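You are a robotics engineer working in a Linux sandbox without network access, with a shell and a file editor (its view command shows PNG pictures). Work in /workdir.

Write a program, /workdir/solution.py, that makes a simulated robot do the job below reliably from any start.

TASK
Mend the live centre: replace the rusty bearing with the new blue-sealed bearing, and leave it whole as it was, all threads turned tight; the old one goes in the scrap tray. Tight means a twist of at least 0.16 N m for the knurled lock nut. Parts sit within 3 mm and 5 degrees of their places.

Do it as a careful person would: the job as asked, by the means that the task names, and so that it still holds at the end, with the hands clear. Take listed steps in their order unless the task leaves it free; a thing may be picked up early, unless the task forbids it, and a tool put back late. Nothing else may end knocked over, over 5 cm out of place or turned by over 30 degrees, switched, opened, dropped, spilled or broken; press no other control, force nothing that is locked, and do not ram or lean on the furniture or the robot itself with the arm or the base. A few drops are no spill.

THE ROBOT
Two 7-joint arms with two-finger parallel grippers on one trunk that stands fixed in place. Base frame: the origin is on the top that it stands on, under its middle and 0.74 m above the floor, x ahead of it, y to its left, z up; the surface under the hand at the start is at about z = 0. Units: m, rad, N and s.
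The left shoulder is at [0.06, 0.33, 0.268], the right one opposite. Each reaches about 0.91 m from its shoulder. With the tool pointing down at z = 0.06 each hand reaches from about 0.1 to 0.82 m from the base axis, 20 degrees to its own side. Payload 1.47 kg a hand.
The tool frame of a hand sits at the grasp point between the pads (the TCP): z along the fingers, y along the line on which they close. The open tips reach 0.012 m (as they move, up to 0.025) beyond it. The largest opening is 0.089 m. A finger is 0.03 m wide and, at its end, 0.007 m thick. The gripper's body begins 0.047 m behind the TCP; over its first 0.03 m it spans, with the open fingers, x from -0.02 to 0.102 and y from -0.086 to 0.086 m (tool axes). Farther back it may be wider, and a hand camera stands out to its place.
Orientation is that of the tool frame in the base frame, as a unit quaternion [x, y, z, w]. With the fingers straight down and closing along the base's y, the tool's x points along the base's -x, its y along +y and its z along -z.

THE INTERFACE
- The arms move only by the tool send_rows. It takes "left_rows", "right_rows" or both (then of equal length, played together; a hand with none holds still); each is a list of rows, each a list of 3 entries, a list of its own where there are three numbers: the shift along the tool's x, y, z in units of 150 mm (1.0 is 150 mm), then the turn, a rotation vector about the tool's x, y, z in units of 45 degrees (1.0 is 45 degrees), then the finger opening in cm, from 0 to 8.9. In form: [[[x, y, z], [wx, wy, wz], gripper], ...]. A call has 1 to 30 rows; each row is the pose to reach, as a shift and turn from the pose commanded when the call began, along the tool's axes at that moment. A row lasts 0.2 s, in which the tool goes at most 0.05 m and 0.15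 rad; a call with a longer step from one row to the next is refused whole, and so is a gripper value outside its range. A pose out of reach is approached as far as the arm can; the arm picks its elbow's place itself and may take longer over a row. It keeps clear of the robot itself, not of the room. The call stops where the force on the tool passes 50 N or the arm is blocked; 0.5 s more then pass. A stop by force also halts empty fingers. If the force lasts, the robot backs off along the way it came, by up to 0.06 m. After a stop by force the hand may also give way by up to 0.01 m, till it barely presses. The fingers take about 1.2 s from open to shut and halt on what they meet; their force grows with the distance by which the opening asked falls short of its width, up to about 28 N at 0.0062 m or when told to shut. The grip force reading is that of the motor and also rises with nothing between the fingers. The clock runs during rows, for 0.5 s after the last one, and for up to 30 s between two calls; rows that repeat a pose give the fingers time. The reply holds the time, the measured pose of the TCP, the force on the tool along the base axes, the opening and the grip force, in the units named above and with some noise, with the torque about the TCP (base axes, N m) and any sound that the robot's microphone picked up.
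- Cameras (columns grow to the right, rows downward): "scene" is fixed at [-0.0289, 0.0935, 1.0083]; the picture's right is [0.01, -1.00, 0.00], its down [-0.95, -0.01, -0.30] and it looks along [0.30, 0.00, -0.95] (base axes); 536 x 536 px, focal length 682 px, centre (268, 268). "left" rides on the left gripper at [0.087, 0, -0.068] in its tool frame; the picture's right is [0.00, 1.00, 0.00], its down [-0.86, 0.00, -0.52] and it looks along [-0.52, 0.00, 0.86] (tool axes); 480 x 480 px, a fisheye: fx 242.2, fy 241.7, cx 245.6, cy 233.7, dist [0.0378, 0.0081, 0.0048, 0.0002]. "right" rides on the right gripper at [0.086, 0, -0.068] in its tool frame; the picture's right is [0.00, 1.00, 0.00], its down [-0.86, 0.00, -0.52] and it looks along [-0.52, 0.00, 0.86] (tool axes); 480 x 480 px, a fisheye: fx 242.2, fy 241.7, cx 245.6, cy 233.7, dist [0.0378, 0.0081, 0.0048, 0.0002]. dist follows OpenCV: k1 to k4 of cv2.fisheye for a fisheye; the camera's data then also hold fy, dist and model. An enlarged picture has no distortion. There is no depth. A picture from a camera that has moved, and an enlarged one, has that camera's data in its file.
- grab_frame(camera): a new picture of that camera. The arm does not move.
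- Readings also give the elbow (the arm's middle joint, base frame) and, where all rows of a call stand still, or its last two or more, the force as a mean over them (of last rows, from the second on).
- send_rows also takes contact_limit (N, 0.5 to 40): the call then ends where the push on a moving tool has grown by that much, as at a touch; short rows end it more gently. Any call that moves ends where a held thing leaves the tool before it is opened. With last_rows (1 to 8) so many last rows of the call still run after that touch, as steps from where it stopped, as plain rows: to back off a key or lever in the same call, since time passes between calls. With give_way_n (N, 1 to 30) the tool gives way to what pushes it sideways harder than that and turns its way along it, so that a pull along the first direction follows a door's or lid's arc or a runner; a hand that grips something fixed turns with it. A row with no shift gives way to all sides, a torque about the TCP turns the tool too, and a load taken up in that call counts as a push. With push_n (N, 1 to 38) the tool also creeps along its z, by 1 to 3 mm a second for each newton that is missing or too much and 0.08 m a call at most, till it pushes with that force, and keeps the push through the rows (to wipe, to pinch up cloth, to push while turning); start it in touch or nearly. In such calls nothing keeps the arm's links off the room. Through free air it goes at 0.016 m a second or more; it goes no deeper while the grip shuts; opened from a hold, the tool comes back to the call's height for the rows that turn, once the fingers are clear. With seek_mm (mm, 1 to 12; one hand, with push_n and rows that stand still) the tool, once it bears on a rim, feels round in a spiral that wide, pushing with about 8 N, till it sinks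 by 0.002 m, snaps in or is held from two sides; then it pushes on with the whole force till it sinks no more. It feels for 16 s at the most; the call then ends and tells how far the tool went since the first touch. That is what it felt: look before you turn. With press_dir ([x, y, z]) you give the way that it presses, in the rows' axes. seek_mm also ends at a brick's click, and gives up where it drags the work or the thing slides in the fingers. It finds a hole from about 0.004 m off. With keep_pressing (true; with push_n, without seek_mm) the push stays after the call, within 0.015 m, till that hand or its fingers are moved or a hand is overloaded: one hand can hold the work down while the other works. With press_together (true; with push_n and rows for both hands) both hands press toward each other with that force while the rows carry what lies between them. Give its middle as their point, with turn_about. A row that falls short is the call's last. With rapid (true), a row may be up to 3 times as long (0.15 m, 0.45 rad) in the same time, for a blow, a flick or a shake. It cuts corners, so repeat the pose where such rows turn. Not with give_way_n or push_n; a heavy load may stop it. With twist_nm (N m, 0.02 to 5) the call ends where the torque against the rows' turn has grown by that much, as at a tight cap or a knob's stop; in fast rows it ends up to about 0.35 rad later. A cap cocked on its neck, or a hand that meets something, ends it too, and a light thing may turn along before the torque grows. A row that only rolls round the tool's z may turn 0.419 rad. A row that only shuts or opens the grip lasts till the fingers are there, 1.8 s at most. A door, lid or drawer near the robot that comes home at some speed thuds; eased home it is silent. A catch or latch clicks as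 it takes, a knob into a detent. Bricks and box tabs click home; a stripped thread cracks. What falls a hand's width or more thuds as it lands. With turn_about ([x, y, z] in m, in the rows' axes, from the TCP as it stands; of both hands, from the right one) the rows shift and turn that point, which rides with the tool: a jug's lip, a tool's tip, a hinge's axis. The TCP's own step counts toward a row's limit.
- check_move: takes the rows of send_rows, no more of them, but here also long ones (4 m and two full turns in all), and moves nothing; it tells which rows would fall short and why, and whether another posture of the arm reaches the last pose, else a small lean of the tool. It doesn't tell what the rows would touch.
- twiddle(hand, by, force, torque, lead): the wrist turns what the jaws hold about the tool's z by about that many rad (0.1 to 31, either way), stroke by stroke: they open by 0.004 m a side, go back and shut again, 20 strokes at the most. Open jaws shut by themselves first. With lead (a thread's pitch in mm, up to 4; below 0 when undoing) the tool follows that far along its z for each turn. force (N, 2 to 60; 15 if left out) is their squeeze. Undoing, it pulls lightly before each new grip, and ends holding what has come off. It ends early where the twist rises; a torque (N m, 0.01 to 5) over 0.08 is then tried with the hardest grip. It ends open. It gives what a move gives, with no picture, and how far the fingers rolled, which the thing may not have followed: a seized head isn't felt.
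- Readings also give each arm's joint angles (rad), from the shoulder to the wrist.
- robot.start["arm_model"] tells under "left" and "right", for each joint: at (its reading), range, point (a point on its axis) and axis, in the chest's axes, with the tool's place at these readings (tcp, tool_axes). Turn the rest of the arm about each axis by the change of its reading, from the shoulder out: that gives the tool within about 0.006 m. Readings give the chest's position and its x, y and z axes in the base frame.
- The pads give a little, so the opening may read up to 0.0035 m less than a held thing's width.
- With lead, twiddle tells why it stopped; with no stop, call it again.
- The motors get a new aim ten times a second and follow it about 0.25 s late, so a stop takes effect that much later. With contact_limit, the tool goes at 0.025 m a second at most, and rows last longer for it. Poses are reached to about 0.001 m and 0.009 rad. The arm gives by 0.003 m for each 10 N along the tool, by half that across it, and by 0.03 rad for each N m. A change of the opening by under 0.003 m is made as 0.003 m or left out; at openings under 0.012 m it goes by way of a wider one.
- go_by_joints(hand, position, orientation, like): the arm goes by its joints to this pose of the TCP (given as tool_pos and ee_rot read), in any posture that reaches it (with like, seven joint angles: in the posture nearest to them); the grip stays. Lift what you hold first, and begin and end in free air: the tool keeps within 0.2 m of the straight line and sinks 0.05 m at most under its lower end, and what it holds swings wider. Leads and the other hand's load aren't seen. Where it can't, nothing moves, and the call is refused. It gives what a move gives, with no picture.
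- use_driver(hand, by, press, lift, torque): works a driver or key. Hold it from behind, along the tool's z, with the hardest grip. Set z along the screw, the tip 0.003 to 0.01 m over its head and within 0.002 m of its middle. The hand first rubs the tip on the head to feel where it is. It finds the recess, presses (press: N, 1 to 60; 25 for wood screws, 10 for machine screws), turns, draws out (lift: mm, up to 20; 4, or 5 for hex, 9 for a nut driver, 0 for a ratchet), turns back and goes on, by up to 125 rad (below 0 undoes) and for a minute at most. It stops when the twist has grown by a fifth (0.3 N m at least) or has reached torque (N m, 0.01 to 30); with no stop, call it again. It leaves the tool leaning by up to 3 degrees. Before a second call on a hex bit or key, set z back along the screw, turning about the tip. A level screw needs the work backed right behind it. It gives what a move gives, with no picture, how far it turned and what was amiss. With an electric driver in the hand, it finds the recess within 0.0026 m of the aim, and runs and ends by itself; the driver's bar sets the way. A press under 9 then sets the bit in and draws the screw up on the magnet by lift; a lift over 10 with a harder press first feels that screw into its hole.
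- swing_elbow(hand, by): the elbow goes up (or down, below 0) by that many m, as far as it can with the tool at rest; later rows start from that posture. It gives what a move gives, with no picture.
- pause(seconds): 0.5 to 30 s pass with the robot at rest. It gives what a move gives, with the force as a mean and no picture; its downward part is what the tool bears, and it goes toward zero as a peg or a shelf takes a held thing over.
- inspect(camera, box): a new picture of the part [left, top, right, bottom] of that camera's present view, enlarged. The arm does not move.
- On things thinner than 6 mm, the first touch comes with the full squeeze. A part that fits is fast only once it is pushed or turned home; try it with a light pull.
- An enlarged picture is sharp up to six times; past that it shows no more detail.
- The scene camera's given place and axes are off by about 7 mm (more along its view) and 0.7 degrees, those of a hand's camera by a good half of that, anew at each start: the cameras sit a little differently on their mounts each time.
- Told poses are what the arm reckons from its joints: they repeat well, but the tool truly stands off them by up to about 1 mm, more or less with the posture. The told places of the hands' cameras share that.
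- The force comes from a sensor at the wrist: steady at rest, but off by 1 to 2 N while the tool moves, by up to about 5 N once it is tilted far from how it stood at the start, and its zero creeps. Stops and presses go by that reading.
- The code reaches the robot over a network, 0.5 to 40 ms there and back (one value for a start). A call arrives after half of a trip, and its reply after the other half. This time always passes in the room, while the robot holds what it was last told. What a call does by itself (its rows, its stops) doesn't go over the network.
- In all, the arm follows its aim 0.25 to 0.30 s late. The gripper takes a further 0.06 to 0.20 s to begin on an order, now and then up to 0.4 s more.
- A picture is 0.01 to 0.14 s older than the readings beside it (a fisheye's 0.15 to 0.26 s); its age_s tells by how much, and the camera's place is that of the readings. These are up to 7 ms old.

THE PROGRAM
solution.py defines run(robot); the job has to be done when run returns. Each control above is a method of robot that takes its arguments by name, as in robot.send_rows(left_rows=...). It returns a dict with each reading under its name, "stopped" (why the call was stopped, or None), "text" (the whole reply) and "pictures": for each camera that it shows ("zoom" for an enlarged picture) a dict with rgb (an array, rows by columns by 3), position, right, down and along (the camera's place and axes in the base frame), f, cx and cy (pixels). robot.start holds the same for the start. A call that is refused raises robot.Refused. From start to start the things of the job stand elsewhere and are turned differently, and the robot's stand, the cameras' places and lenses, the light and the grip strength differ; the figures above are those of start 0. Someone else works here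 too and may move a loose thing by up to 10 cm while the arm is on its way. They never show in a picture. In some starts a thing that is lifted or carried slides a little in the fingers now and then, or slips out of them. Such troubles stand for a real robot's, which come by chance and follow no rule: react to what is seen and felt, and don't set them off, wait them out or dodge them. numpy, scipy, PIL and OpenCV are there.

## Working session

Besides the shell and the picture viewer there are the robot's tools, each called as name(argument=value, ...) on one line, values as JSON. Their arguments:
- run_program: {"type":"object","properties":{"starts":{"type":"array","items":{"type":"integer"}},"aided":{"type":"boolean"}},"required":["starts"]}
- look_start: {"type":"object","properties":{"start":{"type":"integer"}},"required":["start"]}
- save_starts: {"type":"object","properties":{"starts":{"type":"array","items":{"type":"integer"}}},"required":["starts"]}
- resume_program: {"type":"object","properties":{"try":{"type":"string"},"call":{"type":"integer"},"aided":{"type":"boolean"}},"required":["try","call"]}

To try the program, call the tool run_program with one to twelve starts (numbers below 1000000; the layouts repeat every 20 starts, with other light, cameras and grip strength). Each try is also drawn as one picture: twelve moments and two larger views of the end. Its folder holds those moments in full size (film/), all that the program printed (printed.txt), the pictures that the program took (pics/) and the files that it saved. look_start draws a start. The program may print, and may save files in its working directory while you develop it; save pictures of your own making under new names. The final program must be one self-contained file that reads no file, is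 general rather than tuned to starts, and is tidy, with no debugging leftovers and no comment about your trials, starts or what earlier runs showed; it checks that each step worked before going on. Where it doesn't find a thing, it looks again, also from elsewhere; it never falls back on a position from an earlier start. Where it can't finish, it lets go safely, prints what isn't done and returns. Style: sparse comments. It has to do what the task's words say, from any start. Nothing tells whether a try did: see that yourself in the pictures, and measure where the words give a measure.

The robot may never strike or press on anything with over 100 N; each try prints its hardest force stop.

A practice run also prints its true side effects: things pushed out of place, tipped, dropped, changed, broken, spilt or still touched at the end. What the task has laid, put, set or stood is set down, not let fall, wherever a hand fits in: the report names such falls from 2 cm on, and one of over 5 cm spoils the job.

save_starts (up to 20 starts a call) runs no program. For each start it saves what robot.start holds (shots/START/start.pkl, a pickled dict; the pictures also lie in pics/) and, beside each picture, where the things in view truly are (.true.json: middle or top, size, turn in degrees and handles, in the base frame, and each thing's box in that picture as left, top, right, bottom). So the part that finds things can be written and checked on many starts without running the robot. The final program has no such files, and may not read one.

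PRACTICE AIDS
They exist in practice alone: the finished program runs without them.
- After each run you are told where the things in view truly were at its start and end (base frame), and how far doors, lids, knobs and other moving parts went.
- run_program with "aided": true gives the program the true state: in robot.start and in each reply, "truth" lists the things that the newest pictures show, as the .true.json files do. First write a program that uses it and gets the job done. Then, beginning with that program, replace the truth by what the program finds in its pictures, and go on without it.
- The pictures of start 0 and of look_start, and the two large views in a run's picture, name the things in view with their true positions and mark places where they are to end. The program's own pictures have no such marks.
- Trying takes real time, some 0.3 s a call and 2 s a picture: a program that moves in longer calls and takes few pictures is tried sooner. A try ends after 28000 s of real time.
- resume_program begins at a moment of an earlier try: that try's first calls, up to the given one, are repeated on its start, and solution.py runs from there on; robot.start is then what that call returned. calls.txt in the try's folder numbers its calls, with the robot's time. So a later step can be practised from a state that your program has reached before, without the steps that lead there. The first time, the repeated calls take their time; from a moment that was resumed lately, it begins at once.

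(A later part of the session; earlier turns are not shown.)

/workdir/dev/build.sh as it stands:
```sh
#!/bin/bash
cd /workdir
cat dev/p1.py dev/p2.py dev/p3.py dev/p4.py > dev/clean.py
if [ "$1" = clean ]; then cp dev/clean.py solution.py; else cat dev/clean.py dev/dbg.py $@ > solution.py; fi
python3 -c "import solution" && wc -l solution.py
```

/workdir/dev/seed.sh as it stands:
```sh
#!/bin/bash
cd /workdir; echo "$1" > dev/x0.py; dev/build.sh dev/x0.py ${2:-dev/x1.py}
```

resume_program(try="012_start8", call=164, aided=true)

```text
start 8: the program ran to its end; ended at 411 s after 114 calls; force stops 0; side effects: centre head was dropped, not set down; centre spacer was dropped, not set down; centre bearing was dropped, not set down; picture: runs/013_start8/film.png
truly, at the start (base frame, m): blue-sealed bearing middle [0.163, 0.048, 0.006], turned -150.0 degrees; cone head middle [0.21, -0.09, 0.076], turned -90.0 degrees; centre scrap top [0.21, -0.39, 0.004], turned -90.0 degrees; leaflet middle [0.475, -0.079, 0.133], turned -106.0 degrees; blue valve middle [0.22, -0.56, 0.038], turned -90.0 degrees; red valve middle [0.22, -0.62, 0.038], turned -90.0 degrees; leaflet middle [0.489, -0.78, 0.133], turned -90.0 degrees; valve block middle [0.22, -0.62, 0.008], turned -90.0 degrees; yellow valve middle [0.22, -0.68, 0.038], turned -90.0 degrees; scrap tray middle [0.21, -0.39, 0.014], turned -90.0 degrees
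truly, at the end (base frame, m): blue-sealed bearing middle [0.165, 0.038, 0.006], turned -157.0 degrees; brass spacer middle [0.209, -0.007, 0.009], turned -67.0 degrees; red-sealed bearing middle [0.224, 0.07, 0.006], turned -60.0 degrees; cone head middle [0.244, 0.022, 0.044], turned -67.0 degrees; knurled lock nut middle [0.21, -0.09, 0.094], turned 63.0 degrees; rusty bearing middle [0.213, -0.392, 0.01], turned 90.0 degrees; centre scrap top [0.21, -0.39, 0.004], turned -90.0 degrees; leaflet middle [0.475, -0.079, 0.133], turned -106.0 degrees; scrap tray middle [0.21, -0.39, 0.014], turned -90.0 degrees
0.5]
   pinpoint red bearing 0.8854166666666666 est [0.1783 0.1578 0.    ] true [0.177, 0.158, 0.006] tilt 0 z [0.0, 0.011] @308 err [ 1.3 -0.2 -0.5]
      SOUND heard: thud
DROP red bearing d 0.134 h 0.147 v 0.00 from [0.1935 0.0433 0.175 ] {'name': 'red-sealed bearing', 'centre': [0.224, 0.07, 0.006], 'size': [0.035, 0.035, 0.011], 'yaw': -60.0, 'tilt': 0, 'foot_top_z': [0.0, 0.011], 'clock': 322.2}
>> pick_up lock nut t=322 #208
   hover right [0.0588 0.1088 0.1395] strain 0.00 q [ 1.339  0.019  0.232  2.292 -0.007  0.831  1.182]
   spot lock nut True est [0.0588 0.1088 0.    ] true [0.059, 0.109, 0.007] tilt 0 z [0.0, 0.013] @326 err [-0.2 -0.2 -0.5]
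   pinpoint lock nut 0.6956684973932081 est [0.0597 0.1089 0.    ] true [0.059, 0.109, 0.007] tilt 0 z [0.0, 0.013] @326 err [ 0.7 -0.1 -0.5]
DROP lock nut d 0.000 h 0.155 v 0.00 from [ 0.211  -0.09    0.1822] {'name': 'knurled lock nut', 'centre': [0.21, -0.09, 0.094], 'size': [0.03, 0.03, 0.013], 'yaw': 63.0, 'tilt': 0, 'foot_top_z': [0.088, 0.101], 'clock': 339.8}
>> pick_up cone head t=340 #222
   hover right [0.2838 0.0857 0.162 ] strain 0.00 q [ 1.011  0.087  0.07   2.136 -0.009  0.922  0.695]
   spot cone head True est [0.2838 0.0857 0.    ] true [0.283, 0.086, 0.044] tilt 0 z [0.0, 0.089] @343 err [ 0.8 -0.3  0.5]
   pinpoint cone head 0.6068975176130023 est [0.2838 0.0862 0.    ] true [0.283, 0.086, 0.044] tilt 0 z [0.0, 0.089] @343 err [0.8 0.2 0.5]
      SOUND heard: thud
DROP cone head d 0.116 h 0.197 v -0.00 from [0.2443 0.0212 0.2474] {'name': 'cone head', 'centre': [0.244, 0.022, 0.044], 'size': [0.052, 0.052, 0.089], 'yaw': -67.0, 'tilt': 0, 'foot_top_z': [0.0, 0.089], 'clock': 361.8}
END {'name': 'blue-sealed bearing', 'centre': [0.165, 0.038, 0.006], 'size': [0.042, 0.042, 0.012], 'yaw': -157.0, 'tilt': 0, 'foot_top_z': [0.0, 0.012], 'clock': 410.8}
END {'name': 'brass spacer', 'centre': [0.209, -0.007, 0.009], 'size': [0.03, 0.03, 0.018], 'yaw': -67.0, 'tilt': 0, 'foot_top_z': [0.0, 0.018], 'clock': 410.8}
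END {'name': 'red-sealed bearing', 'centre': [0.224, 0.07, 0.006], 'size': [0.035, 0.035, 0.011], 'yaw': -60.0, 'tilt': 0, 'foot_top_z': [0.0, 0.011], 'clock': 410.8}
END {'name': 'knurled lock nut', 'centre': [0.21, -0.09, 0.094], 'size': [0.03, 0.03, 0.013], 'yaw': 63.0, 'tilt': 0, 'foot_top_z': [0.088, 0.101], 'clock': 410.8}
END {'name': 'cone head', 'centre': [0.244, 0.022, 0.044], 'size': [0.052, 0.052, 0.089], 'yaw': -67.0, 'tilt': 0, 'foot_top_z': [0.0, 0.089], 'clock': 410.8}
```

```bash
cd /workdir; grep -h "DROP\|END\|FAIL\|Error" runs/013*/printed.txt | cut -c1-260; dev/seed.sh "K,SEED=164,2"
```

```text
DROP blue bearing d 0.117 h 0.185 v -0.02 from [0.1726 0.021  0.2123] {'name': 'blue-sealed bearing', 'centre': [0.165, 0.038, 0.006], 'size': [0.042, 0.042, 0.012], 'yaw': -157.0, 'tilt': 0, 'foot_top_z': [0.0, 0.012], 'clock': 285.8}
DROP spacer d 0.043 h 0.159 v -0.04 from [ 0.2165 -0.0473  0.1884] {'name': 'brass spacer', 'centre': [0.209, -0.007, 0.009], 'size': [0.03, 0.03, 0.018], 'yaw': -67.0, 'tilt': 0, 'foot_top_z': [0.0, 0.018], 'clock': 304.4}
DROP red bearing d 0.134 h 0.147 v 0.00 from [0.1935 0.0433 0.175 ] {'name': 'red-sealed bearing', 'centre': [0.224, 0.07, 0.006], 'size': [0.035, 0.035, 0.011], 'yaw': -60.0, 'tilt': 0, 'foot_top_z': [0.0, 0.011], 'clock': 322.2}
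DROP lock nut d 0.000 h 0.155 v 0.00 from [ 0.211  -0.09    0.1822] {'name': 'knurled lock nut', 'centre': [0.21, -0.09, 0.094], 'size': [0.03, 0.03, 0.013], 'yaw': 63.0, 'tilt': 0, 'foot_top_z': [0.088, 0.101], 'clock': 339.8}
DROP cone head d 0.116 h 0.197 v -0.00 from [0.2443 0.0212 0.2474] {'name': 'cone head', 'centre': [0.244, 0.022, 0.044], 'size': [0.052, 0.052, 0.089], 'yaw': -67.0, 'tilt': 0, 'foot_top_z': [0.0, 0.089], 'clock': 361.8}
END {'name': 'blue-sealed bearing', 'centre': [0.165, 0.038, 0.006], 'size': [0.042, 0.042, 0.012], 'yaw': -157.0, 'tilt': 0, 'foot_top_z': [0.0, 0.012], 'clock': 410.8}
END {'name': 'brass spacer', 'centre': [0.209, -0.007, 0.009], 'size': [0.03, 0.03, 0.018], 'yaw': -67.0, 'tilt': 0, 'foot_top_z': [0.0, 0.018], 'clock': 410.8}
END {'name': 'red-sealed bearing', 'centre': [0.224, 0.07, 0.006], 'size': [0.035, 0.035, 0.011], 'yaw': -60.0, 'tilt': 0, 'foot_top_z': [0.0, 0.011], 'clock': 410.8}
END {'name': 'knurled lock nut', 'centre': [0.21, -0.09, 0.094], 'size': [0.03, 0.03, 0.013], 'yaw': 63.0, 'tilt': 0, 'foot_top_z': [0.088, 0.101], 'clock': 410.8}
END {'name': 'cone head', 'centre': [0.244, 0.022, 0.044], 'size': [0.052, 0.052, 0.089], 'yaw': -67.0, 'tilt': 0, 'foot_top_z': [0.0, 0.089], 'clock': 410.8}
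1192 solution.py
```

resume_program(try="012_start8", call=164, aided=true)

```text
start 8: the program ran to its end; ended at 417 s after 120 calls; force stops 0; side effects: centre spacer was dropped, not set down; centre nut was dropped, not set down; centre bearing was dropped, not set down; picture: runs/014_start8/film.png
truly, at the start (base frame, m): blue-sealed bearing middle [0.163, 0.048, 0.006], turned -150.0 degrees; cone head middle [0.21, -0.09, 0.076], turned -90.0 degrees; centre scrap top [0.21, -0.39, 0.004], turned -90.0 degrees; leaflet middle [0.475, -0.079, 0.133], turned -106.0 degrees; blue valve middle [0.22, -0.56, 0.038], turned -90.0 degrees; red valve middle [0.22, -0.62, 0.038], turned -90.0 degrees; leaflet middle [0.489, -0.78, 0.133], turned -90.0 degrees; valve block middle [0.22, -0.62, 0.008], turned -90.0 degrees; yellow valve middle [0.22, -0.68, 0.038], turned -90.0 degrees; scrap tray middle [0.21, -0.39, 0.014], turned -90.0 degrees
truly, at the end (base frame, m): blue-sealed bearing middle [0.215, 0.043, 0.006], turned 141.0 degrees; brass spacer middle [0.136, 0.347, 0.015], turned 14.0 degrees; red-sealed bearing middle [0.263, -0.309, 0.006], turned 161.0 degrees; cone head middle [0.266, 0.098, 0.044], turned -67.0 degrees; knurled lock nut middle [0.06, -0.169, 0.007], turned 64.0 degrees; rusty bearing middle [0.213, -0.392, 0.01], turned 89.0 degrees; centre scrap top [0.21, -0.391, 0.004], turned -91.0 degrees; leaflet middle [0.475, -0.079, 0.133], turned -106.0 degrees
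0. ]
      SOUND heard: thud
DROP blue bearing d 0.050 h 0.197 v 0.04 from [ 0.1946 -0.0425  0.2246] {'name': 'blue-sealed bearing', 'centre': [0.215, 0.043, 0.006], 'size': [0.042, 0.042, 0.012], 'yaw': 141.0, 'tilt': 0, 'foot_top_z': [0.0, 0.012], 'clock': 329.7}
>> pick_up spacer t=330 #212
   hover right [0.2513 0.2181 0.141 ] strain 0.00 q [ 1.216  0.456  0.021  1.686 -0.005  1.002  0.846]
   spot spacer True est [0.25   0.2181 0.    ] true [0.25, 0.218, 0.009] tilt 0 z [0.0, 0.018] @333 err [0.  0.1 0. ]
   pinpoint spacer 0.9067979376000094 est [0.251  0.2175 0.    ] true [0.25, 0.218, 0.009] tilt 0 z [0.0, 0.018] @333 err [ 1.  -0.5  0. ]
      SOUND heard: thud
DROP spacer d 0.039 h 0.190 v 0.02 from [ 0.2161 -0.0509  0.2194] {'name': 'brass spacer', 'centre': [0.136, 0.348, 0.015], 'size': [0.03, 0.03, 0.018], 'yaw': 14.0, 'tilt': 90, 'foot_top_z': [-0.006, 0.035], 'clock': 346.9}
>> pick_up cone head t=347 #226
   hover right [0.2838 0.0857 0.162 ] strain 0.00 q [ 0.934  0.091  0.147  2.133 -0.014  0.927  0.691]
   spot cone head True est [0.2838 0.0882 0.    ] true [0.283, 0.086, 0.044] tilt 0 z [0.0, 0.089] @350 err [0.8 2.2 0.5]
   pinpoint cone head 0.6853413111727003 est [0.2843 0.0864 0.    ] true [0.283, 0.086, 0.044] tilt 0 z [0.0, 0.089] @350 err [1.3 0.4 0.5]
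      SOUND heard: thud
DROP cone head d 0.169 h 0.121 v -0.02 from [0.2596 0.0723 0.1714] {'name': 'cone head', 'centre': [0.266, 0.098, 0.044], 'size': [0.052, 0.052, 0.089], 'yaw': -67.0, 'tilt': 0, 'foot_top_z': [0.0, 0.089], 'clock': 367.9}
      REFUSED go_by_joints it found no way there; nothing moved
      REFUSED go_by_joints it found no way there; nothing moved
END {'name': 'blue-sealed bearing', 'centre': [0.215, 0.043, 0.006], 'size': [0.042, 0.042, 0.012], 'yaw': 141.0, 'tilt': 0, 'foot_top_z': [0.0, 0.012], 'clock': 416.6}
END {'name': 'brass spacer', 'centre': [0.136, 0.347, 0.015], 'size': [0.03, 0.03, 0.018], 'yaw': 14.0, 'tilt': 90, 'foot_top_z': [-0.006, 0.036], 'clock': 416.6}
END {'name': 'red-sealed bearing', 'centre': [0.263, -0.309, 0.006], 'size': [0.035, 0.035, 0.011], 'yaw': 161.0, 'tilt': 180, 'foot_top_z': [0.0, 0.011], 'clock': 416.6}
END {'name': 'knurled lock nut', 'centre': [0.06, -0.169, 0.007], 'size': [0.03, 0.03, 0.013], 'yaw': 64.0, 'tilt': 0, 'foot_top_z': [0.0, 0.013], 'clock': 416.6}
END {'name': 'cone head', 'centre': [0.266, 0.098, 0.044], 'size': [0.052, 0.052, 0.089], 'yaw': -67.0, 'tilt': 0, 'foot_top_z': [0.0, 0.089], 'clock': 416.6}
```

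```bash
cd /workdir; grep -h "DROP\|END\|FAIL\|Error" runs/014*/printed.txt | cut -c1-260
```

```text
DROP lock nut d 0.059 h 0.176 v -0.04 from [ 0.1752 -0.0432  0.2036] {'name': 'knurled lock nut', 'centre': [0.06, -0.169, 0.007], 'size': [0.03, 0.03, 0.013], 'yaw': 64.0, 'tilt': 0, 'foot_top_z': [0.0, 0.013], 'clock': 293.2}
DROP red bearing d 0.013 h 0.125 v 0.02 from [ 0.2092 -0.0768  0.1527] {'name': 'red-sealed bearing', 'centre': [0.263, -0.309, 0.006], 'size': [0.035, 0.035, 0.011], 'yaw': 161.0, 'tilt': 180, 'foot_top_z': [0.0, 0.011], 'clock': 313.2}
DROP blue bearing d 0.050 h 0.197 v 0.04 from [ 0.1946 -0.0425  0.2246] {'name': 'blue-sealed bearing', 'centre': [0.215, 0.043, 0.006], 'size': [0.042, 0.042, 0.012], 'yaw': 141.0, 'tilt': 0, 'foot_top_z': [0.0, 0.012], 'clock': 329.7}
DROP spacer d 0.039 h 0.190 v 0.02 from [ 0.2161 -0.0509  0.2194] {'name': 'brass spacer', 'centre': [0.136, 0.348, 0.015], 'size': [0.03, 0.03, 0.018], 'yaw': 14.0, 'tilt': 90, 'foot_top_z': [-0.006, 0.035], 'clock': 346.9}
DROP cone head d 0.169 h 0.121 v -0.02 from [0.2596 0.0723 0.1714] {'name': 'cone head', 'centre': [0.266, 0.098, 0.044], 'size': [0.052, 0.052, 0.089], 'yaw': -67.0, 'tilt': 0, 'foot_top_z': [0.0, 0.089], 'clock': 367.9}
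END {'name': 'blue-sealed bearing', 'centre': [0.215, 0.043, 0.006], 'size': [0.042, 0.042, 0.012], 'yaw': 141.0, 'tilt': 0, 'foot_top_z': [0.0, 0.012], 'clock': 416.6}
END {'name': 'brass spacer', 'centre': [0.136, 0.347, 0.015], 'size': [0.03, 0.03, 0.018], 'yaw': 14.0, 'tilt': 90, 'foot_top_z': [-0.006, 0.036], 'clock': 416.6}
END {'name': 'red-sealed bearing', 'centre': [0.263, -0.309, 0.006], 'size': [0.035, 0.035, 0.011], 'yaw': 161.0, 'tilt': 180, 'foot_top_z': [0.0, 0.011], 'clock': 416.6}
END {'name': 'knurled lock nut', 'centre': [0.06, -0.169, 0.007], 'size': [0.03, 0.03, 0.013], 'yaw': 64.0, 'tilt': 0, 'foot_top_z': [0.0, 0.013], 'clock': 416.6}
END {'name': 'cone head', 'centre': [0.266, 0.098, 0.044], 'size': [0.052, 0.052, 0.089], 'yaw': -67.0, 'tilt': 0, 'foot_top_z': [0.0, 0.089], 'clock': 416.6}
```

```bash
cd /workdir; ls; ls dev runs; cat dev/build.sh; cat dev/p1.py
```

```text
dev
pics
runs
shots
solution.py
start0
dev:
build.sh
clean.py
col.py
dbg.py
kin0.py
kin1.py
lay.py
lib0.py
load.py
mk.py
mont.py
p1.py
p2.py
p3.py
p3_old.py
p4.py
p4_old.py
scratch_005.py
seed.sh
t1.py
t10.py
t11.py
t2.py
t3.py
t4.py
t5.py
t6.py
t7.py
t8.py
t9.py
trunk.py
trunk2.py
wall.py
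x0.py
x1.py

runs:
002_start3
003_start3
004_start3
005_start12
005_start7
006_start7
007_start0
007_start7
008_start0
008_start14
008_start5
008_start8
009_start5
010_start14
011_start14
012_start0
012_start5
012_start7
012_start8
013_start8
014_start8
#!/bin/bash
cd /workdir
cat dev/p1.py dev/p2.py dev/p3.py dev/p4.py > dev/clean.py
if [ "$1" = clean ]; then cp dev/clean.py solution.py; else cat dev/clean.py dev/dbg.py $@ > solution.py; fi
python3 -c "import solution" && wc -l solution.py
"""Mend the live centre: strip the spindle, swap the rusty bearing for the blue one and build it up again."""
import time
from dataclasses import dataclass
from itertools import chain, repeat

import cv2
import numpy as np
from scipy.ndimage import distance_transform_edt, map_coordinates
from scipy.optimize import least_squares
from scipy.spatial.transform import Rotation

UP = np.array([0.0, 0.0, 1.0])
DOWN = np.diag([-1.0, 1.0, -1.0])


def unit(v):
    return v / (np.linalg.norm(v, axis=-1, keepdims=True) + 1e-12)


def dot(a, b):
    return (a * b).sum(-1)


def turn(vector):
    return Rotation.from_rotvec(np.reshape(vector, (-1, 3))).as_matrix().reshape(*np.shape(vector), 3)


def rz(angle):
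    return turn(np.multiply.outer(angle, UP))


def ry(angle):
    return turn(np.multiply.outer(angle, [0.0, 1.0, 0.0]))


def ring(radius, z=0.0, count=12, span=np.pi):
    angles = (np.arange(count) + 0.5) / count * 2 * span - span
    return np.stack([radius * np.cos(angles), radius * np.sin(angles), np.full(count, z)], 1)


def lattice(*axes):
    return np.stack(np.meshgrid(*axes, indexing='ij'), -1)


# ---------------------------------------------------------------- seeing

# A colour is a measure of red, blue, lightness and local contrast, taken against the green bench, and the span over
# which it sets in.
COLOURS = {
    'bench': (lambda r, b, v, c: -np.hypot(r, b) + np.minimum(v + 1.5, 0), -0.15, -0.09),
    'open': (lambda r, b, v, c: cv2.erode(-np.hypot(r, b) + np.minimum(v + 1.5, 0), np.ones((5, 5))), -0.16, -0.12),
    'blue': (lambda r, b, v, c: b - r, 0.1, 0.28),
    'not-blue': (lambda r, b, v, c: r - b, -0.4, -0.2),
    'red': (lambda r, b, v, c: r + np.minimum(b, 0), 0.35, 0.55),
    'not-red': (lambda r, b, v, c: -r, -0.65, -0.45),
    'brass': (lambda r, b, v, c: -b, 0.2, 0.45),
    'rust': (lambda r, b, v, c: np.minimum(r - b, 0.95 - r + b), 0.15, 0.3),
    'grey': (lambda r, b, v, c: r + b, 0.08, 0.22),
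    'steel': (lambda r, b, v, c: -np.hypot(r - 0.22, b - 0.14) + np.minimum(v + 0.6, 0), -0.2, -0.13),
    'dark': (lambda r, b, v, c: -v, 0.5, 0.85),
    'black': (lambda r, b, v, c: -v - 4 * np.maximum(np.maximum(abs(r - b), r) - 0.28, 0), 0.5, 0.8),
    'line': (lambda r, b, v, c: -c, 0.04, 0.16),
}


class View:
    """A picture, with its camera's place corrected by a shift and a turn in the axes of the tool that carries it."""

    def __init__(self, picture, tool=(np.full(3, 9.0), np.eye(3)), mount=np.zeros(6), bench=None):
        logs = np.log(cv2.GaussianBlur(picture['rgb'].astype(np.float32), (0, 0), 0.7) + 8)
        tint = np.dstack([logs[..., 0] - logs[..., 1], logs[..., 2] - logs[..., 1], logs[..., 1]])
        if bench is None:
            green = (tint[..., 0] < -0.08) & (tint[..., 0] + tint[..., 1] < -0.2) & (tint[..., 1] < -0.03)
            green &= tint[..., 2] > 3.5
            bench = np.median(tint[green], 0) if green.sum() > 300 else np.array([-0.17, -0.17, 4.9])
        self.picture, self.tool, self.bench = picture, tool, bench
        self.tint = [*np.moveaxis(tint - bench, -1, 0), tint[..., 2] - cv2.GaussianBlur(tint[..., 2], (0, 0), 4)]
        self.layers = {}
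        self.remount(mount)

    def remount(self, mount):
        told = np.array([self.picture[k] for k in ('right', 'down', 'along')]).T
        self.eye = np.array(self.picture['position']) + self.tool[1] @ mount[:3]
        self.axes = turn(self.tool[1] @ mount[3:]) @ told

    def project(self, points):
        x, y, z = np.moveaxis((points - self.eye) @ self.axes, -1, 0)
        lens = self.picture
        if lens.get('model') == 'fisheye':
            off = np.hypot(x, y) + 1e-12
            angle = np.minimum(np.arctan2(off, z), 1.6)
            scale = angle * np.polyval([*lens['dist'][::-1], 1], angle ** 2) / off
        else:
            scale = 1 / np.maximum(z, 1e-4)
        return np.stack([lens['cx'] + lens['f'] * scale * x, lens['cy'] + lens.get('fy', lens['f']) * scale * y], -1)

    def behind_hand(self, points):
        eye, local = (self.eye - self.tool[0]) @ self.tool[1], (points - self.tool[0]) @ self.tool[1]
        crossing = eye + (local - eye) * (eye[0] - 0.015) / (eye[0] - local[..., :1] + 1e-9)
        return (local[..., 0] < 0.015) & (abs(crossing[..., 1]) < 0.08) & (abs(crossing[..., 2] + 0.04) < 0.066)

    def measure(self, colour, points):
        if colour not in self.layers:
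            self.layers[colour] = COLOURS[colour][0](*self.tint)
        column, row = np.moveaxis(self.project(points) - 0.5, -1, 0)
        return map_coordinates(self.layers[colour], [row, column], order=1, cval=np.nan)

    def shows(self, colours, points):
        """How surely, from 0 to 1, the points appear in one of the colours."""
        sure = 0.0
        for colour in colours.split():
            _, low, high = COLOURS[colour]
            sure = np.fmax(sure, (self.measure(colour, points) - low) / (high - low))
        return np.minimum(sure, 1)


def scan(view, thing, bases, frames):
    """Of the given poses, the one at which the thing's probe points show their colours best: score, base, frame."""
    colour, points = thing.probes[0]
    rough = view.shows(colour, bases[:, None] + points[::4] @ frames.transpose(0, 2, 1)).mean(1)
    keep = (rough > 0.3) & ~view.behind_hand(bases + thing.height * frames[:, :, 2])
    score = np.ones(len(bases))
    for colour, points in thing.probes:
        bases, frames, score = bases[keep], frames[keep], score[keep]
        score = score * view.shows(colour, bases[:, None] + points @ frames.transpose(0, 2, 1)).mean(1)
        keep = score > 0.15
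    if not keep.any():
        return 0.0, None, None
    score = score * view.shows(thing.ground, thing.outskirts(bases, frames, view.eye)).mean(1)
    best = np.argmax(score)
    close = (score > score[best] - 0.03) & (np.linalg.norm(bases - bases[best], axis=1) < 0.02)
    return score[best], bases[close].mean(0), frames[best]


def fit(model, start, spread, reaches):
    """Moves a model's edges onto those in its views. Returns its parameters and the share of edges that match."""
    x, share = np.array(start, float), 0.0
    for reach in reaches:
        steps = np.linspace(-reach, reach, 41)
        marks = []
        for view, points, outward, along, colour, seen in model(x):
            across = unit(np.cross(unit(points - view.eye), along))
            across *= np.sign(dot(across, outward))[:, None]
            values = view.measure(colour, points[:, None] + steps[:, None] * across[:, None])
            falls = np.nan_to_num(values[:, :-4] - values[:, 4:])
            pick = np.argmax(falls * np.exp(-0.5 * (steps[2:-2] / reach) ** 2), 1)
            strength = falls[np.arange(len(pick)), pick] / (COLOURS[colour][2] - COLOURS[colour][1])
            rays = unit(points + steps[2:-2][pick, None] * across - view.eye) @ view.axes
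            marks.append((rays, seen * np.clip(4 * strength - 0.2, 0, 1), seen & np.isfinite(values[:, 20])))

        def misses(x):
            return np.concatenate([dot(points - view.eye, unit(np.cross(rays @ view.axes.T, along)))
                                   for (view, points, _, along, _, _), (rays, _, _) in zip(model(x), marks)])

        weights = np.concatenate([mark[1] for mark in marks])
        scale = reach / 6
        x = least_squares(lambda x: np.concatenate([misses(x) * weights / scale, (x - start) / spread]), x,
                          loss='cauchy', x_scale=spread, max_nfev=12).x
        share = (weights * (abs(misses(x)) < reach / 2)).sum() / max(sum(mark[2].sum() for mark in marks), 1)
    return x, share
```

```bash
cd /workdir; cat dev/p2.py; cat dev/p3.py
```

```text
# ---------------------------------------------------------------- the things of the job

SPINDLE_TOP = 0.0885
PITCH = 0.00175


@dataclass(eq=False)
class Box:
    name: str
    half: np.ndarray
    height: float
    colour: str
    probes: list
    ground: str = 'bench'
    base: np.ndarray = None
    frame: np.ndarray = None

    def outskirts(self, bases, frames, eye):
        rim = ring(1, count=20)
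        rim = rim / abs(rim).max(1, keepdims=True) * [*self.half + 0.016, 0]
        points = bases[:, None] + rim @ frames.transpose(0, 2, 1)
        return points + self.height * UP * (dot(points - bases[:, None], eye - points) < 0)[..., None]

    def edges(self, view, base, frame):
        side = np.repeat(frame @ rz(np.arange(4) * np.pi / 2), 16, 0)
        half = np.repeat([self.half, self.half[::-1]] * 2, 16, 0)
        outward, along = side[:, :, 0], side[:, :, 1]
        points = base + half[:, :1] * outward + half[:, 1:] * np.tile(np.linspace(-0.88, 0.88, 16), 4)[:, None] * along
        points += self.height * UP * (dot(view.eye - points, outward) < 0)[:, None]
        return [(view, points, outward, along, self.colour, np.ones(len(points), bool))]

    def solid(self):
        return self.base + self.height / 2 * UP, self.frame, np.array([*self.half, self.height / 2]), 0.0


@dataclass(eq=False)
class Part:
    """A round part. Its circles are (radius, height, colour, colour inside or outside, near or far arc or all)."""
    name: str
    radius: float
    height: float
    seat: float
    hold: float
    circles: list
    probes: list
    ground: str = 'bench blue red'
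    base: np.ndarray = None
    frame: np.ndarray = None

    @property
    def shoulder(self):
        """The height at which fingertips astride the spindle come to rest on the part."""
        return min(self.height, 0.0775)

    def middle(self):
        return self.base + self.height / 2 * self.frame[:, 2]

    def outskirts(self, bases, frames, eye):
        middles = bases + self.height / 2 * frames[:, :, 2]
        sight = unit(middles - eye)
        side = unit(np.cross(sight, [1.0, 0.0, 0.0]))
        halo = ring(np.hypot(self.radius, self.height / 2) + 0.006, count=16)
        return middles[:, None] + halo[:, :1] * side[:, None] + halo[:, 1:2] * np.cross(sight, side)[:, None]

    def edges(self, view, base, frame):
        radial = ring(1, count=48) @ frame.T
        found = []
        for radius, height, colour, side, arc in self.circles:
            points = base + radius * radial + height * frame[:, 2]
            seen = arc * dot(radial, unit(view.eye - points)) > (0.08 if arc else -1)
            found.append((view, points, side * radial, np.cross(frame[:, 2], radial), colour, seen))
        return found

    def solid(self):
        return self.middle(), self.frame, np.array([0, 0, self.height / 2]), self.radius


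def bearing(name, radius, height, seat, colour, inner, outer):
    circles = [(outer, height - 0.0003, colour, 1, 0), (inner, height - 0.0003, colour, -1, 0)]
    probes = [(colour, ring((inner + outer) / 2, height)), ('not-' + colour, ring(inner - 0.003, height, 6)),
              ('not-' + colour, ring(radius, height))]
    return Part(name, radius, height, seat, 0.0275, circles, probes)


def sleeve(name, radius, height, seat, hold, colour, bore, more=()):
    circles = [(radius, height - 0.0005, colour, 1, -1), (radius, 0.0005, colour, 1, 1),
               (bore, height - 0.0005, colour, -1, 1), (bore, 0.0005, colour, -1, -1), *more]
    wall = max((radius + bore) / 2, radius - 0.003)
    return Part(name, radius, height, seat, hold, circles,
                [(colour, np.vstack([ring(wall, height - 0.001), ring(wall, 0.002)]))])


def make_things():
    slab = lattice([-0.053, -0.035, -0.012, 0.012, 0.035, 0.053], [-0.035, -0.018, 0.0, 0.018, 0.035], [0.014])
    slab = slab.reshape(-1, 3)
    slab = slab[(np.hypot(slab[:, 0], slab[:, 1]) > 0.033) & (abs(slab[:, 0] * slab[:, 1]) < 0.0015)]
    plate = Box('plate', np.array([0.06, 0.0415]), 0.014, 'blue', [('blue', slab)])
    tub = lattice([-0.058, -0.03, 0, 0.03, 0.058], [-0.043, -0.022, 0, 0.022, 0.043], [0.027]).reshape(-1, 3)
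    tray = Box('scrap tray', np.array([0.065, 0.05]), 0.028, 'red', [('red', tub)])
    cone = Part('cone head', 0.026, 0.089, 0.032, 0.05,
                [(0.026, 0.054, 'grey', 1, 1), (0.026, 0.036, 'dark', -1, 1), (0.026, 0.031, 'dark', 1, 1),
                 (0.006, 0.089, 'grey', 1, -1)],
                [('steel', ring(0.004, 0.089, 8)), ('line', ring(0.026, 0.0335, 10, 0.9)),
                 ('steel bench', np.vstack([ring(0.012, 0.078, 6), ring(0.021, 0.062, 6)]))])
    nut = sleeve('lock nut', 0.0148, 0.013, 0.077, 0.0275, 'black', 0.006,
                 [(0.0146, 0.013, 'grey', 1, 1), (0.0065, 0.013, 'grey', -1, -1)])
    nut.probes = [('black steel', ring(0.0115, 0.013)),
                  ('black', np.vstack([ring(0.0145, 0.005, 6, 0.9), ring(-0.003, 0.013, 3, 1.0)]))]
    red = bearing('red bearing', 0.0175, 0.011, 0.066, 'red', 0.01, 0.0153)
    spacer = sleeve('spacer', 0.015, 0.018, 0.048, 0.029, 'brass', 0.0103)
    rusty = sleeve('rusty bearing', 0.021, 0.012, 0.036, 0.0275, 'rust', 0.01)
    blue = bearing('blue bearing', 0.021, 0.012, 0.036, 'blue', 0.0125, 0.0183)
    spindle = Part('spindle', 0.016, SPINDLE_TOP, 0.0, 0.0, [], [])
    return plate, tray, spindle, cone, nut, red, spacer, rusty, blue


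# ---------------------------------------------------------------- the arms

UPPER, FORE, WRIST = np.array([[0.0525, 0, 0.293], [-0.0775, 0, 0.3425], [-0.076, 0, 0.2468]])
TIP = 0.025
WIDEST = 0.089


class Trouble(Exception):
    """The job cannot go on."""


class Mishap(Exception):
    """A step went wrong and may be tried again."""


class Link:
    """Passes calls on to the robot, keeps its newest readings and ends a job that runs on and on."""

    def __init__(self, robot):
        self.robot, self.readings, self.calls_left = robot, dict(robot.start), 1500

    def __call__(self, control, **arguments):
        self.calls_left -= 1
        if self.calls_left == 0:
            raise Trouble('too many attempts')
        reply = getattr(self.robot, control)(**arguments)
        self.readings.update(reply)
        return reply


class Arm:
    def __init__(self, link, name):
        self.link, self.name = link, name
        self.sign = -1 if name == 'left' else 1
        model = link.readings['arm_model'][name]
        self.shoulder = np.add(link.readings['chest position'], model['point'][0])
        self.limits = np.array(model['range']).T
        self.pos, self.rot = self.pose()
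        self.opening = min(float(self.read('grip_width')), WIDEST)
        self.mount = np.zeros(6)
        self.held = self.grip = None

    def read(self, name):
        return np.array(self.link.readings[f'{self.name}_{name}'])

    def pose(self):
        return self.read('tool_pos'), Rotation.from_quat(self.read('ee_rot')).as_matrix()

    def posture(self, pos, rot):
        """The joint angles that reach the poses with the elbow upright, or NaN."""
        upper, fore = np.linalg.norm(UPPER), np.linalg.norm(FORE)
        crank, kink = np.arctan2(UPPER[0], UPPER[2]), np.arctan2(FORE[0], FORE[2])
        along = rot[..., 2]
        ahead = unit(np.cross(np.cross(UP, pos - self.shoulder), along))
        for _ in range(8):
            wrist = pos - WRIST[2] * along - WRIST[0] * ahead - self.shoulder
            cosine = (dot(wrist, wrist) - upper ** 2 - fore ** 2) / (2 * upper * fore)
            bend = np.arccos(np.clip(cosine, -1, 1))
            heading = np.arctan2(wrist[..., 1], wrist[..., 0])
            lean = np.arccos(unit(wrist)[..., 2]) - crank - np.arctan2(fore * np.sin(bend), upper + fore * cosine)
            forearm = rz(heading) @ ry(lean + bend + crank - kink)
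            side = unit(np.cross(forearm[..., 2], along))
            before, ahead = ahead, np.cross(side, along)
        x, y, z = np.moveaxis((along[..., None, :] @ forearm)[..., 0, :], -1, 0)
        roll = np.arctan2(-dot(side, rot[..., 0]), -dot(ahead, rot[..., 0]))
        joints = np.stack([self.sign * heading, lean, 0 * lean, bend + crank - kink, self.sign * np.arctan2(y, x),
                           np.arccos(np.clip(z, -1, 1)), self.sign * roll], -1)
        return np.where(((cosine < 0.97) & (dot(before, ahead) > 0.999))[..., None], joints, np.nan)

    def effort(self, joints):
        slack = np.minimum(joints - self.limits[0], self.limits[1] - joints)
        cost = (np.maximum(1.5 - 10 * slack, 0) ** 2).sum(-1) + 200 * (slack.min(-1) < 0.02)
        return np.nan_to_num(cost, nan=np.inf)

    def chain(self, joints):
        """The places of elbow, wrist and tool, and the tool's axes."""
        q = np.moveaxis(np.nan_to_num(joints), -1, 0)
        upper = rz(self.sign * q[0]) @ ry(q[1]) @ rz(self.sign * q[2])
        fore = upper @ ry(q[3])
        last = fore @ rz(self.sign * q[4]) @ ry(q[5])
        elbow = self.shoulder + upper @ UPPER
        wrist = elbow + fore @ FORE
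        return elbow, wrist, wrist + last @ WRIST, last @ rz(self.sign * q[6] + np.pi)

    def spheres(self, joints, opening):
        """Middles and radii of balls that cover the hand's load, the fingertips, the rest of the hand and the arm."""
        elbow, wrist, pos, rot = self.chain(joints)
        half = opening / 2
        load = (*self.grip[0], self.held.radius) if self.held else (0, 0, 0, 0)
        hand = [load, *[(x, s * (half + 0.004), 0.017, 0.007) for x in (-0.009, 0.009) for s in (-1, 1)],
                *[(0, s * y, z, r) for s in (-1, 1) for y, z, r in
                  ((half + 0.008, -0.008, 0.016), (half + 0.02, -0.045, 0.022), (0.035, -0.08, 0.034))],
                (0.055, 0, -0.09, 0.022), (0.1, 0, -0.083, 0.028), (-0.04, 0, -0.092, 0.024),
                (0, 0, -0.14, 0.042), (0, 0, -0.2, 0.045), (0, 0, -0.26, 0.045)]
        hand = np.array(hand)
        middles = pos[..., None, :] + hand[:, :3] @ np.swapaxes(rot, -1, -2)
        links = np.stack([wrist + share * (elbow - wrist) for share in (0, 0.33, 0.67, 1)], -2)
        return np.concatenate([middles, links], -2), np.concatenate([hand[:, 3], [0.06, 0.06, 0.07, 0.08]])

    def gap(self, points):
        joints = [self.shoulder, *self.chain(self.read('joint angles'))[:3]]
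        return np.min([distance(points, rod(*ends, 0.0)) for ends in zip(joints, joints[1:])], 0) - 0.125

    def rows(self, poses):
        return [[(self.rot.T @ (pos - self.pos) / 0.15).tolist(),
                 (Rotation.from_matrix(self.rot.T @ rot).as_rotvec() / (np.pi / 4)).tolist(), float(100 * opening)]
                for pos, rot, opening in poses]

    def is_at(self, pos, rot):
        at, axes = self.pose()
        return np.linalg.norm(at - pos) < 0.005 and Rotation.from_matrix(rot.T @ axes).magnitude() < 0.04

    def grips(self, part):
        return abs(self.read('grip_width') - 2 * part.radius + 0.001) < 0.004

    def check_hold(self):
        if self.held and not self.opening and not self.grips(self.held):
            part, self.held = self.held, None
            part.base = self.pos * [1, 1, 0]
            raise Mishap(f'the {part.name} has slipped out')

    def follow(self, poses, **options):
        """Plays poses (place, axes, opening) and keeps track of the commanded one. Returns whether all were reached."""
        reply = self.link('send_rows', **{f'{self.name}_rows': self.rows(poses)}, **options)
        pos, rot, self.opening = poses[-1]
        arrived = not reply['stopped'] and self.is_at(pos, rot)
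        at, axes = self.pose()
        if arrived and 'push_n' not in options:
            self.pos, self.rot = pos, rot
        elif 'measured' in (reply['stopped'] or '') or np.linalg.norm((at - pos)[:2]) > 0.0015:
            self.pos, self.rot = at, axes
        else:
            self.pos = pos + UP * (at - pos)
            self.rot = rz(Rotation.from_matrix(axes @ rot.T).as_rotvec()[2]) @ rot
        self.check_hold()
        return arrived

    def line(self, pos, rot=None, step=0.03, **options):
        rot = self.rot if rot is None else rot
        way = Rotation.from_matrix(rot @ self.rot.T).as_rotvec()
        count = int(max(np.linalg.norm(pos - self.pos) / step, np.linalg.norm(way) / 0.14)) + 1
        poses = [(self.pos + share * (pos - self.pos), turn(share * way) @ self.rot, self.opening)
                 for share in np.arange(1, count + 1) / count]
        return all(self.follow(poses[k:k + 30], **options) for k in range(0, count, 30))

    def still(self, count=2, opening=None, **options):
        return self.follow([(self.pos, self.rot, self.opening if opening is None else opening)] * count, **options)

    def can_play(self, poses):
        reply = self.link('check_move', **{f'{self.name}_rows': self.rows(poses)})
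        return 'every row is in reach' in reply['text']

    def swing(self, pos, rot):
        try:
            reply = self.link('go_by_joints', hand=self.name, position=pos.tolist(),
                              orientation=Rotation.from_matrix(rot).as_quat().tolist(),
                              like=self.posture(pos, rot).tolist())
        except self.link.robot.Refused:
            return False
        arrived = not reply['stopped'] and self.is_at(pos, rot)
        self.pos, self.rot = (pos, rot) if arrived else self.pose()
        self.check_hold()
        return arrived

    def look(self):
        time.sleep(0.25)
        return View(self.link('grab_frame', camera=self.name)['pictures'][self.name], self.pose(), self.mount)

    def zoom(self, view, middle, radius):
        """An enlarged picture of a ball that lies in the present view."""
        half = np.clip(view.picture['f'] * radius / np.linalg.norm(middle - view.eye), 30, 170)
        size = view.picture['rgb'].shape[0]
        column, row = np.clip(view.project(middle), half, size - half - 1)
        box = [int(edge) for edge in (column - half, row - half, column + half, row + half)]
        picture = self.link('inspect', camera=self.name, box=box)['pictures']['zoom']
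        return View(picture, view.tool, self.mount, view.bench)


# ---------------------------------------------------------------- the room

def distance(points, solid):
    """Distance to a box or cylinder given as (middle, axes, half sizes, radius about its z)."""
    middle, frame, half, radius = solid
    out = abs((points - middle) @ frame) - half
    across = np.hypot(np.maximum(out[..., 0], 0), np.maximum(out[..., 1], 0)) - radius
    outside = np.hypot(np.maximum(across, 0), np.maximum(out[..., 2], 0))
    return outside + np.minimum(np.maximum(across, out[..., 2]), 0)


def rod(start, end, radius):
    start, end = np.array(start, float), np.array(end, float)
    frame = Rotation.align_vectors([unit(end - start)], [UP])[0].as_matrix()
    return (start + end) / 2, frame, np.array([0, 0, np.linalg.norm(end - start) / 2]), radius


class Room:
    """The space over the bench. A cell is free if the bench was seen through it, or if nothing could hold it up."""
    CELL, TALLEST = 0.01, 0.28

    def __init__(self, middle, arms):
        across = np.arange(-0.6, 0.6, self.CELL)
        self.cells = lattice(middle[0] + across, middle[1] + across, np.arange(0.005, self.TALLEST + 0.02, self.CELL))
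        self.free = self.cells[..., 2] > self.TALLEST
        for foot in (np.zeros(3), *[arm.shoulder for arm in arms]):
            self.free |= np.linalg.norm((self.cells - foot)[..., :2], axis=-1) < 0.16
        self.field = None
        self.floor = lattice(middle[0] + 2 * across, middle[1] + 2 * across, [0.0])[:, :, 0]
        self.bench = np.zeros(self.floor.shape[:2], np.uint8)
        self.walls = []
        self.solids = [rod([0, 0, 0], [0, 0, 0.04], 0.05), rod([0, 0, 0.04], [-0.2, 0, 0.8], 0.022),
                       (np.array([-0.022, 0, 0.09]), np.eye(3), np.array([0.098, 0.025, 0.015]), 0.0)]
        for arm in arms:
            self.solids += [rod(arm.shoulder * [1, 1, 0], arm.shoulder, 0.05),
                            rod(arm.shoulder - 0.07 * UP, arm.shoulder + 0.05 * UP, 0.07)]

    def add_view(self, view):
        self.bench |= view.shows('bench', self.floor) > 0.5
        if view.picture.get('model') == 'fisheye':
            hidden = self.cells[~self.free]
            self.free[~self.free] = (view.shows('open', hidden) > 0.5) & ~view.behind_hand(hidden)
            self.field = None

    def account_for(self, solid):
        self.free |= distance(self.cells[:, :, :1], solid) < 0.02
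        self.field = None

    def raise_walls(self, plate, arms):
        """Where the bench is last seen on either side, a wall may stand."""
        seen = self.floor[cv2.morphologyEx(self.bench, cv2.MORPH_OPEN, np.ones((3, 3), np.uint8)) > 0]
        self.walls = [(way, max((seen @ way).max(initial=-9) + 0.03, *[arm.shoulder @ way + 0.18 for arm in arms]))
                      for way in (plate.frame[:, 0], -plate.frame[:, 0])]

    def gap(self, points):
        if self.field is None:
            free = self.free | (distance_transform_edt(np.logical_or.accumulate(self.free, axis=2)) > 6)
            self.field = self.CELL * (distance_transform_edt(free) - distance_transform_edt(~free) - 0.5)
        index = (points - self.cells[0, 0, 0]) / self.CELL
        gap = map_coordinates(self.field, np.moveaxis(index, -1, 0), order=1, mode='nearest')
        gap = gap + np.maximum(points[..., 2] - self.cells[0, 0, -1, 2], 0)
        return np.min([gap - 0.012, *[distance(points, solid) for solid in self.solids],
                       *[offset - points @ way - 0.08 for way, offset in self.walls]], 0)


class Pilot:
    """Moves an arm clear of the room, of the other arm and of the things on the bench."""

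    def __init__(self, arm, other, room, things):
        self.arm, self.other, self.room, self.things = arm, other, room, things

    def strain(self, joints, opening, spare=()):
        """A cost that is 0 with room to spare and 1 where a centimetre of margin is missing."""
        middles, radii = self.arm.spheres(joints, opening)
        solids = [thing.solid() for thing in self.things
                  if thing.base is not None and thing is not self.arm.held and thing not in spare]
        gap = np.min([self.room.gap(middles), self.other.gap(middles), *[distance(middles, s) for s in solids]], 0)
        gap[..., 5:] = np.minimum(gap[..., 5:], middles[..., 5:, 2])
        return self.arm.effort(joints) + (np.maximum(1.2 + 100 * (radii - gap), 0) ** 2).sum(-1)

    def cost(self, places, rots, opening, spare=()):
        return self.strain(self.arm.posture(places, rots), opening, spare)

    def turning_cost(self, places, rots, angle, opening, spare):
        joints = self.arm.posture(places, rz(np.linspace(0, angle, 7))[:, None] @ rots)
        return self.strain(joints, opening, spare).max(0) + 1000 * (np.ptp(joints[..., 6], axis=0) > np.pi)

    def travel(self, pos, rot):
        arm, routes = self.arm, []
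        if arm.is_at(pos, rot):
            return arm.line(pos, rot)
        for height in (0, 0.17, 0.2, 0.25, 0.33, 0.42):
            stops = [(np.append(at[:2], height), axes) for at, axes in ((arm.pos, arm.rot), (pos, rot))
                     if at[2] < height - 0.01] + [(pos, rot)]
            joints = [arm.read('joint angles'), *[arm.posture(*stop) for stop in stops]]
            path = np.concatenate([np.linspace(*leg, 30)[1:] for leg in zip(joints, joints[1:])])
            strain = self.strain(path, arm.opening)
            routes.append((strain.max() + strain.mean() + height, stops))
        routes.sort(key=lambda route: route[0])
        return any(all(arm.swing(*stop) for stop in stops)
                   for cost, stops in routes[:3] if cost < min(routes[0][0] + 3, 1e6))

    def hover(self, places, rots, lift, opening, extra=0.0, spare=()):
        """Goes to where the hand can come straight forward to the best of the given poses. Returns its index."""
        arm = self.arm
        behind = places - lift * rots[:, :, 2]
        joints = arm.posture(behind, rots)
        cost = self.cost(places, rots, opening, spare) + self.strain(joints, opening, spare) + extra
        cost = cost + 0.05 * np.nan_to_num(abs(joints - arm.read('joint angles')).max(-1))
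        for best in np.argsort(cost)[:8]:
            if (cost[best] < 100 and self.travel(behind[best], rots[best])
                    and arm.can_play([(places[best], rots[best], arm.opening)])):
                return best
        raise Mishap('the hand cannot get there')
```

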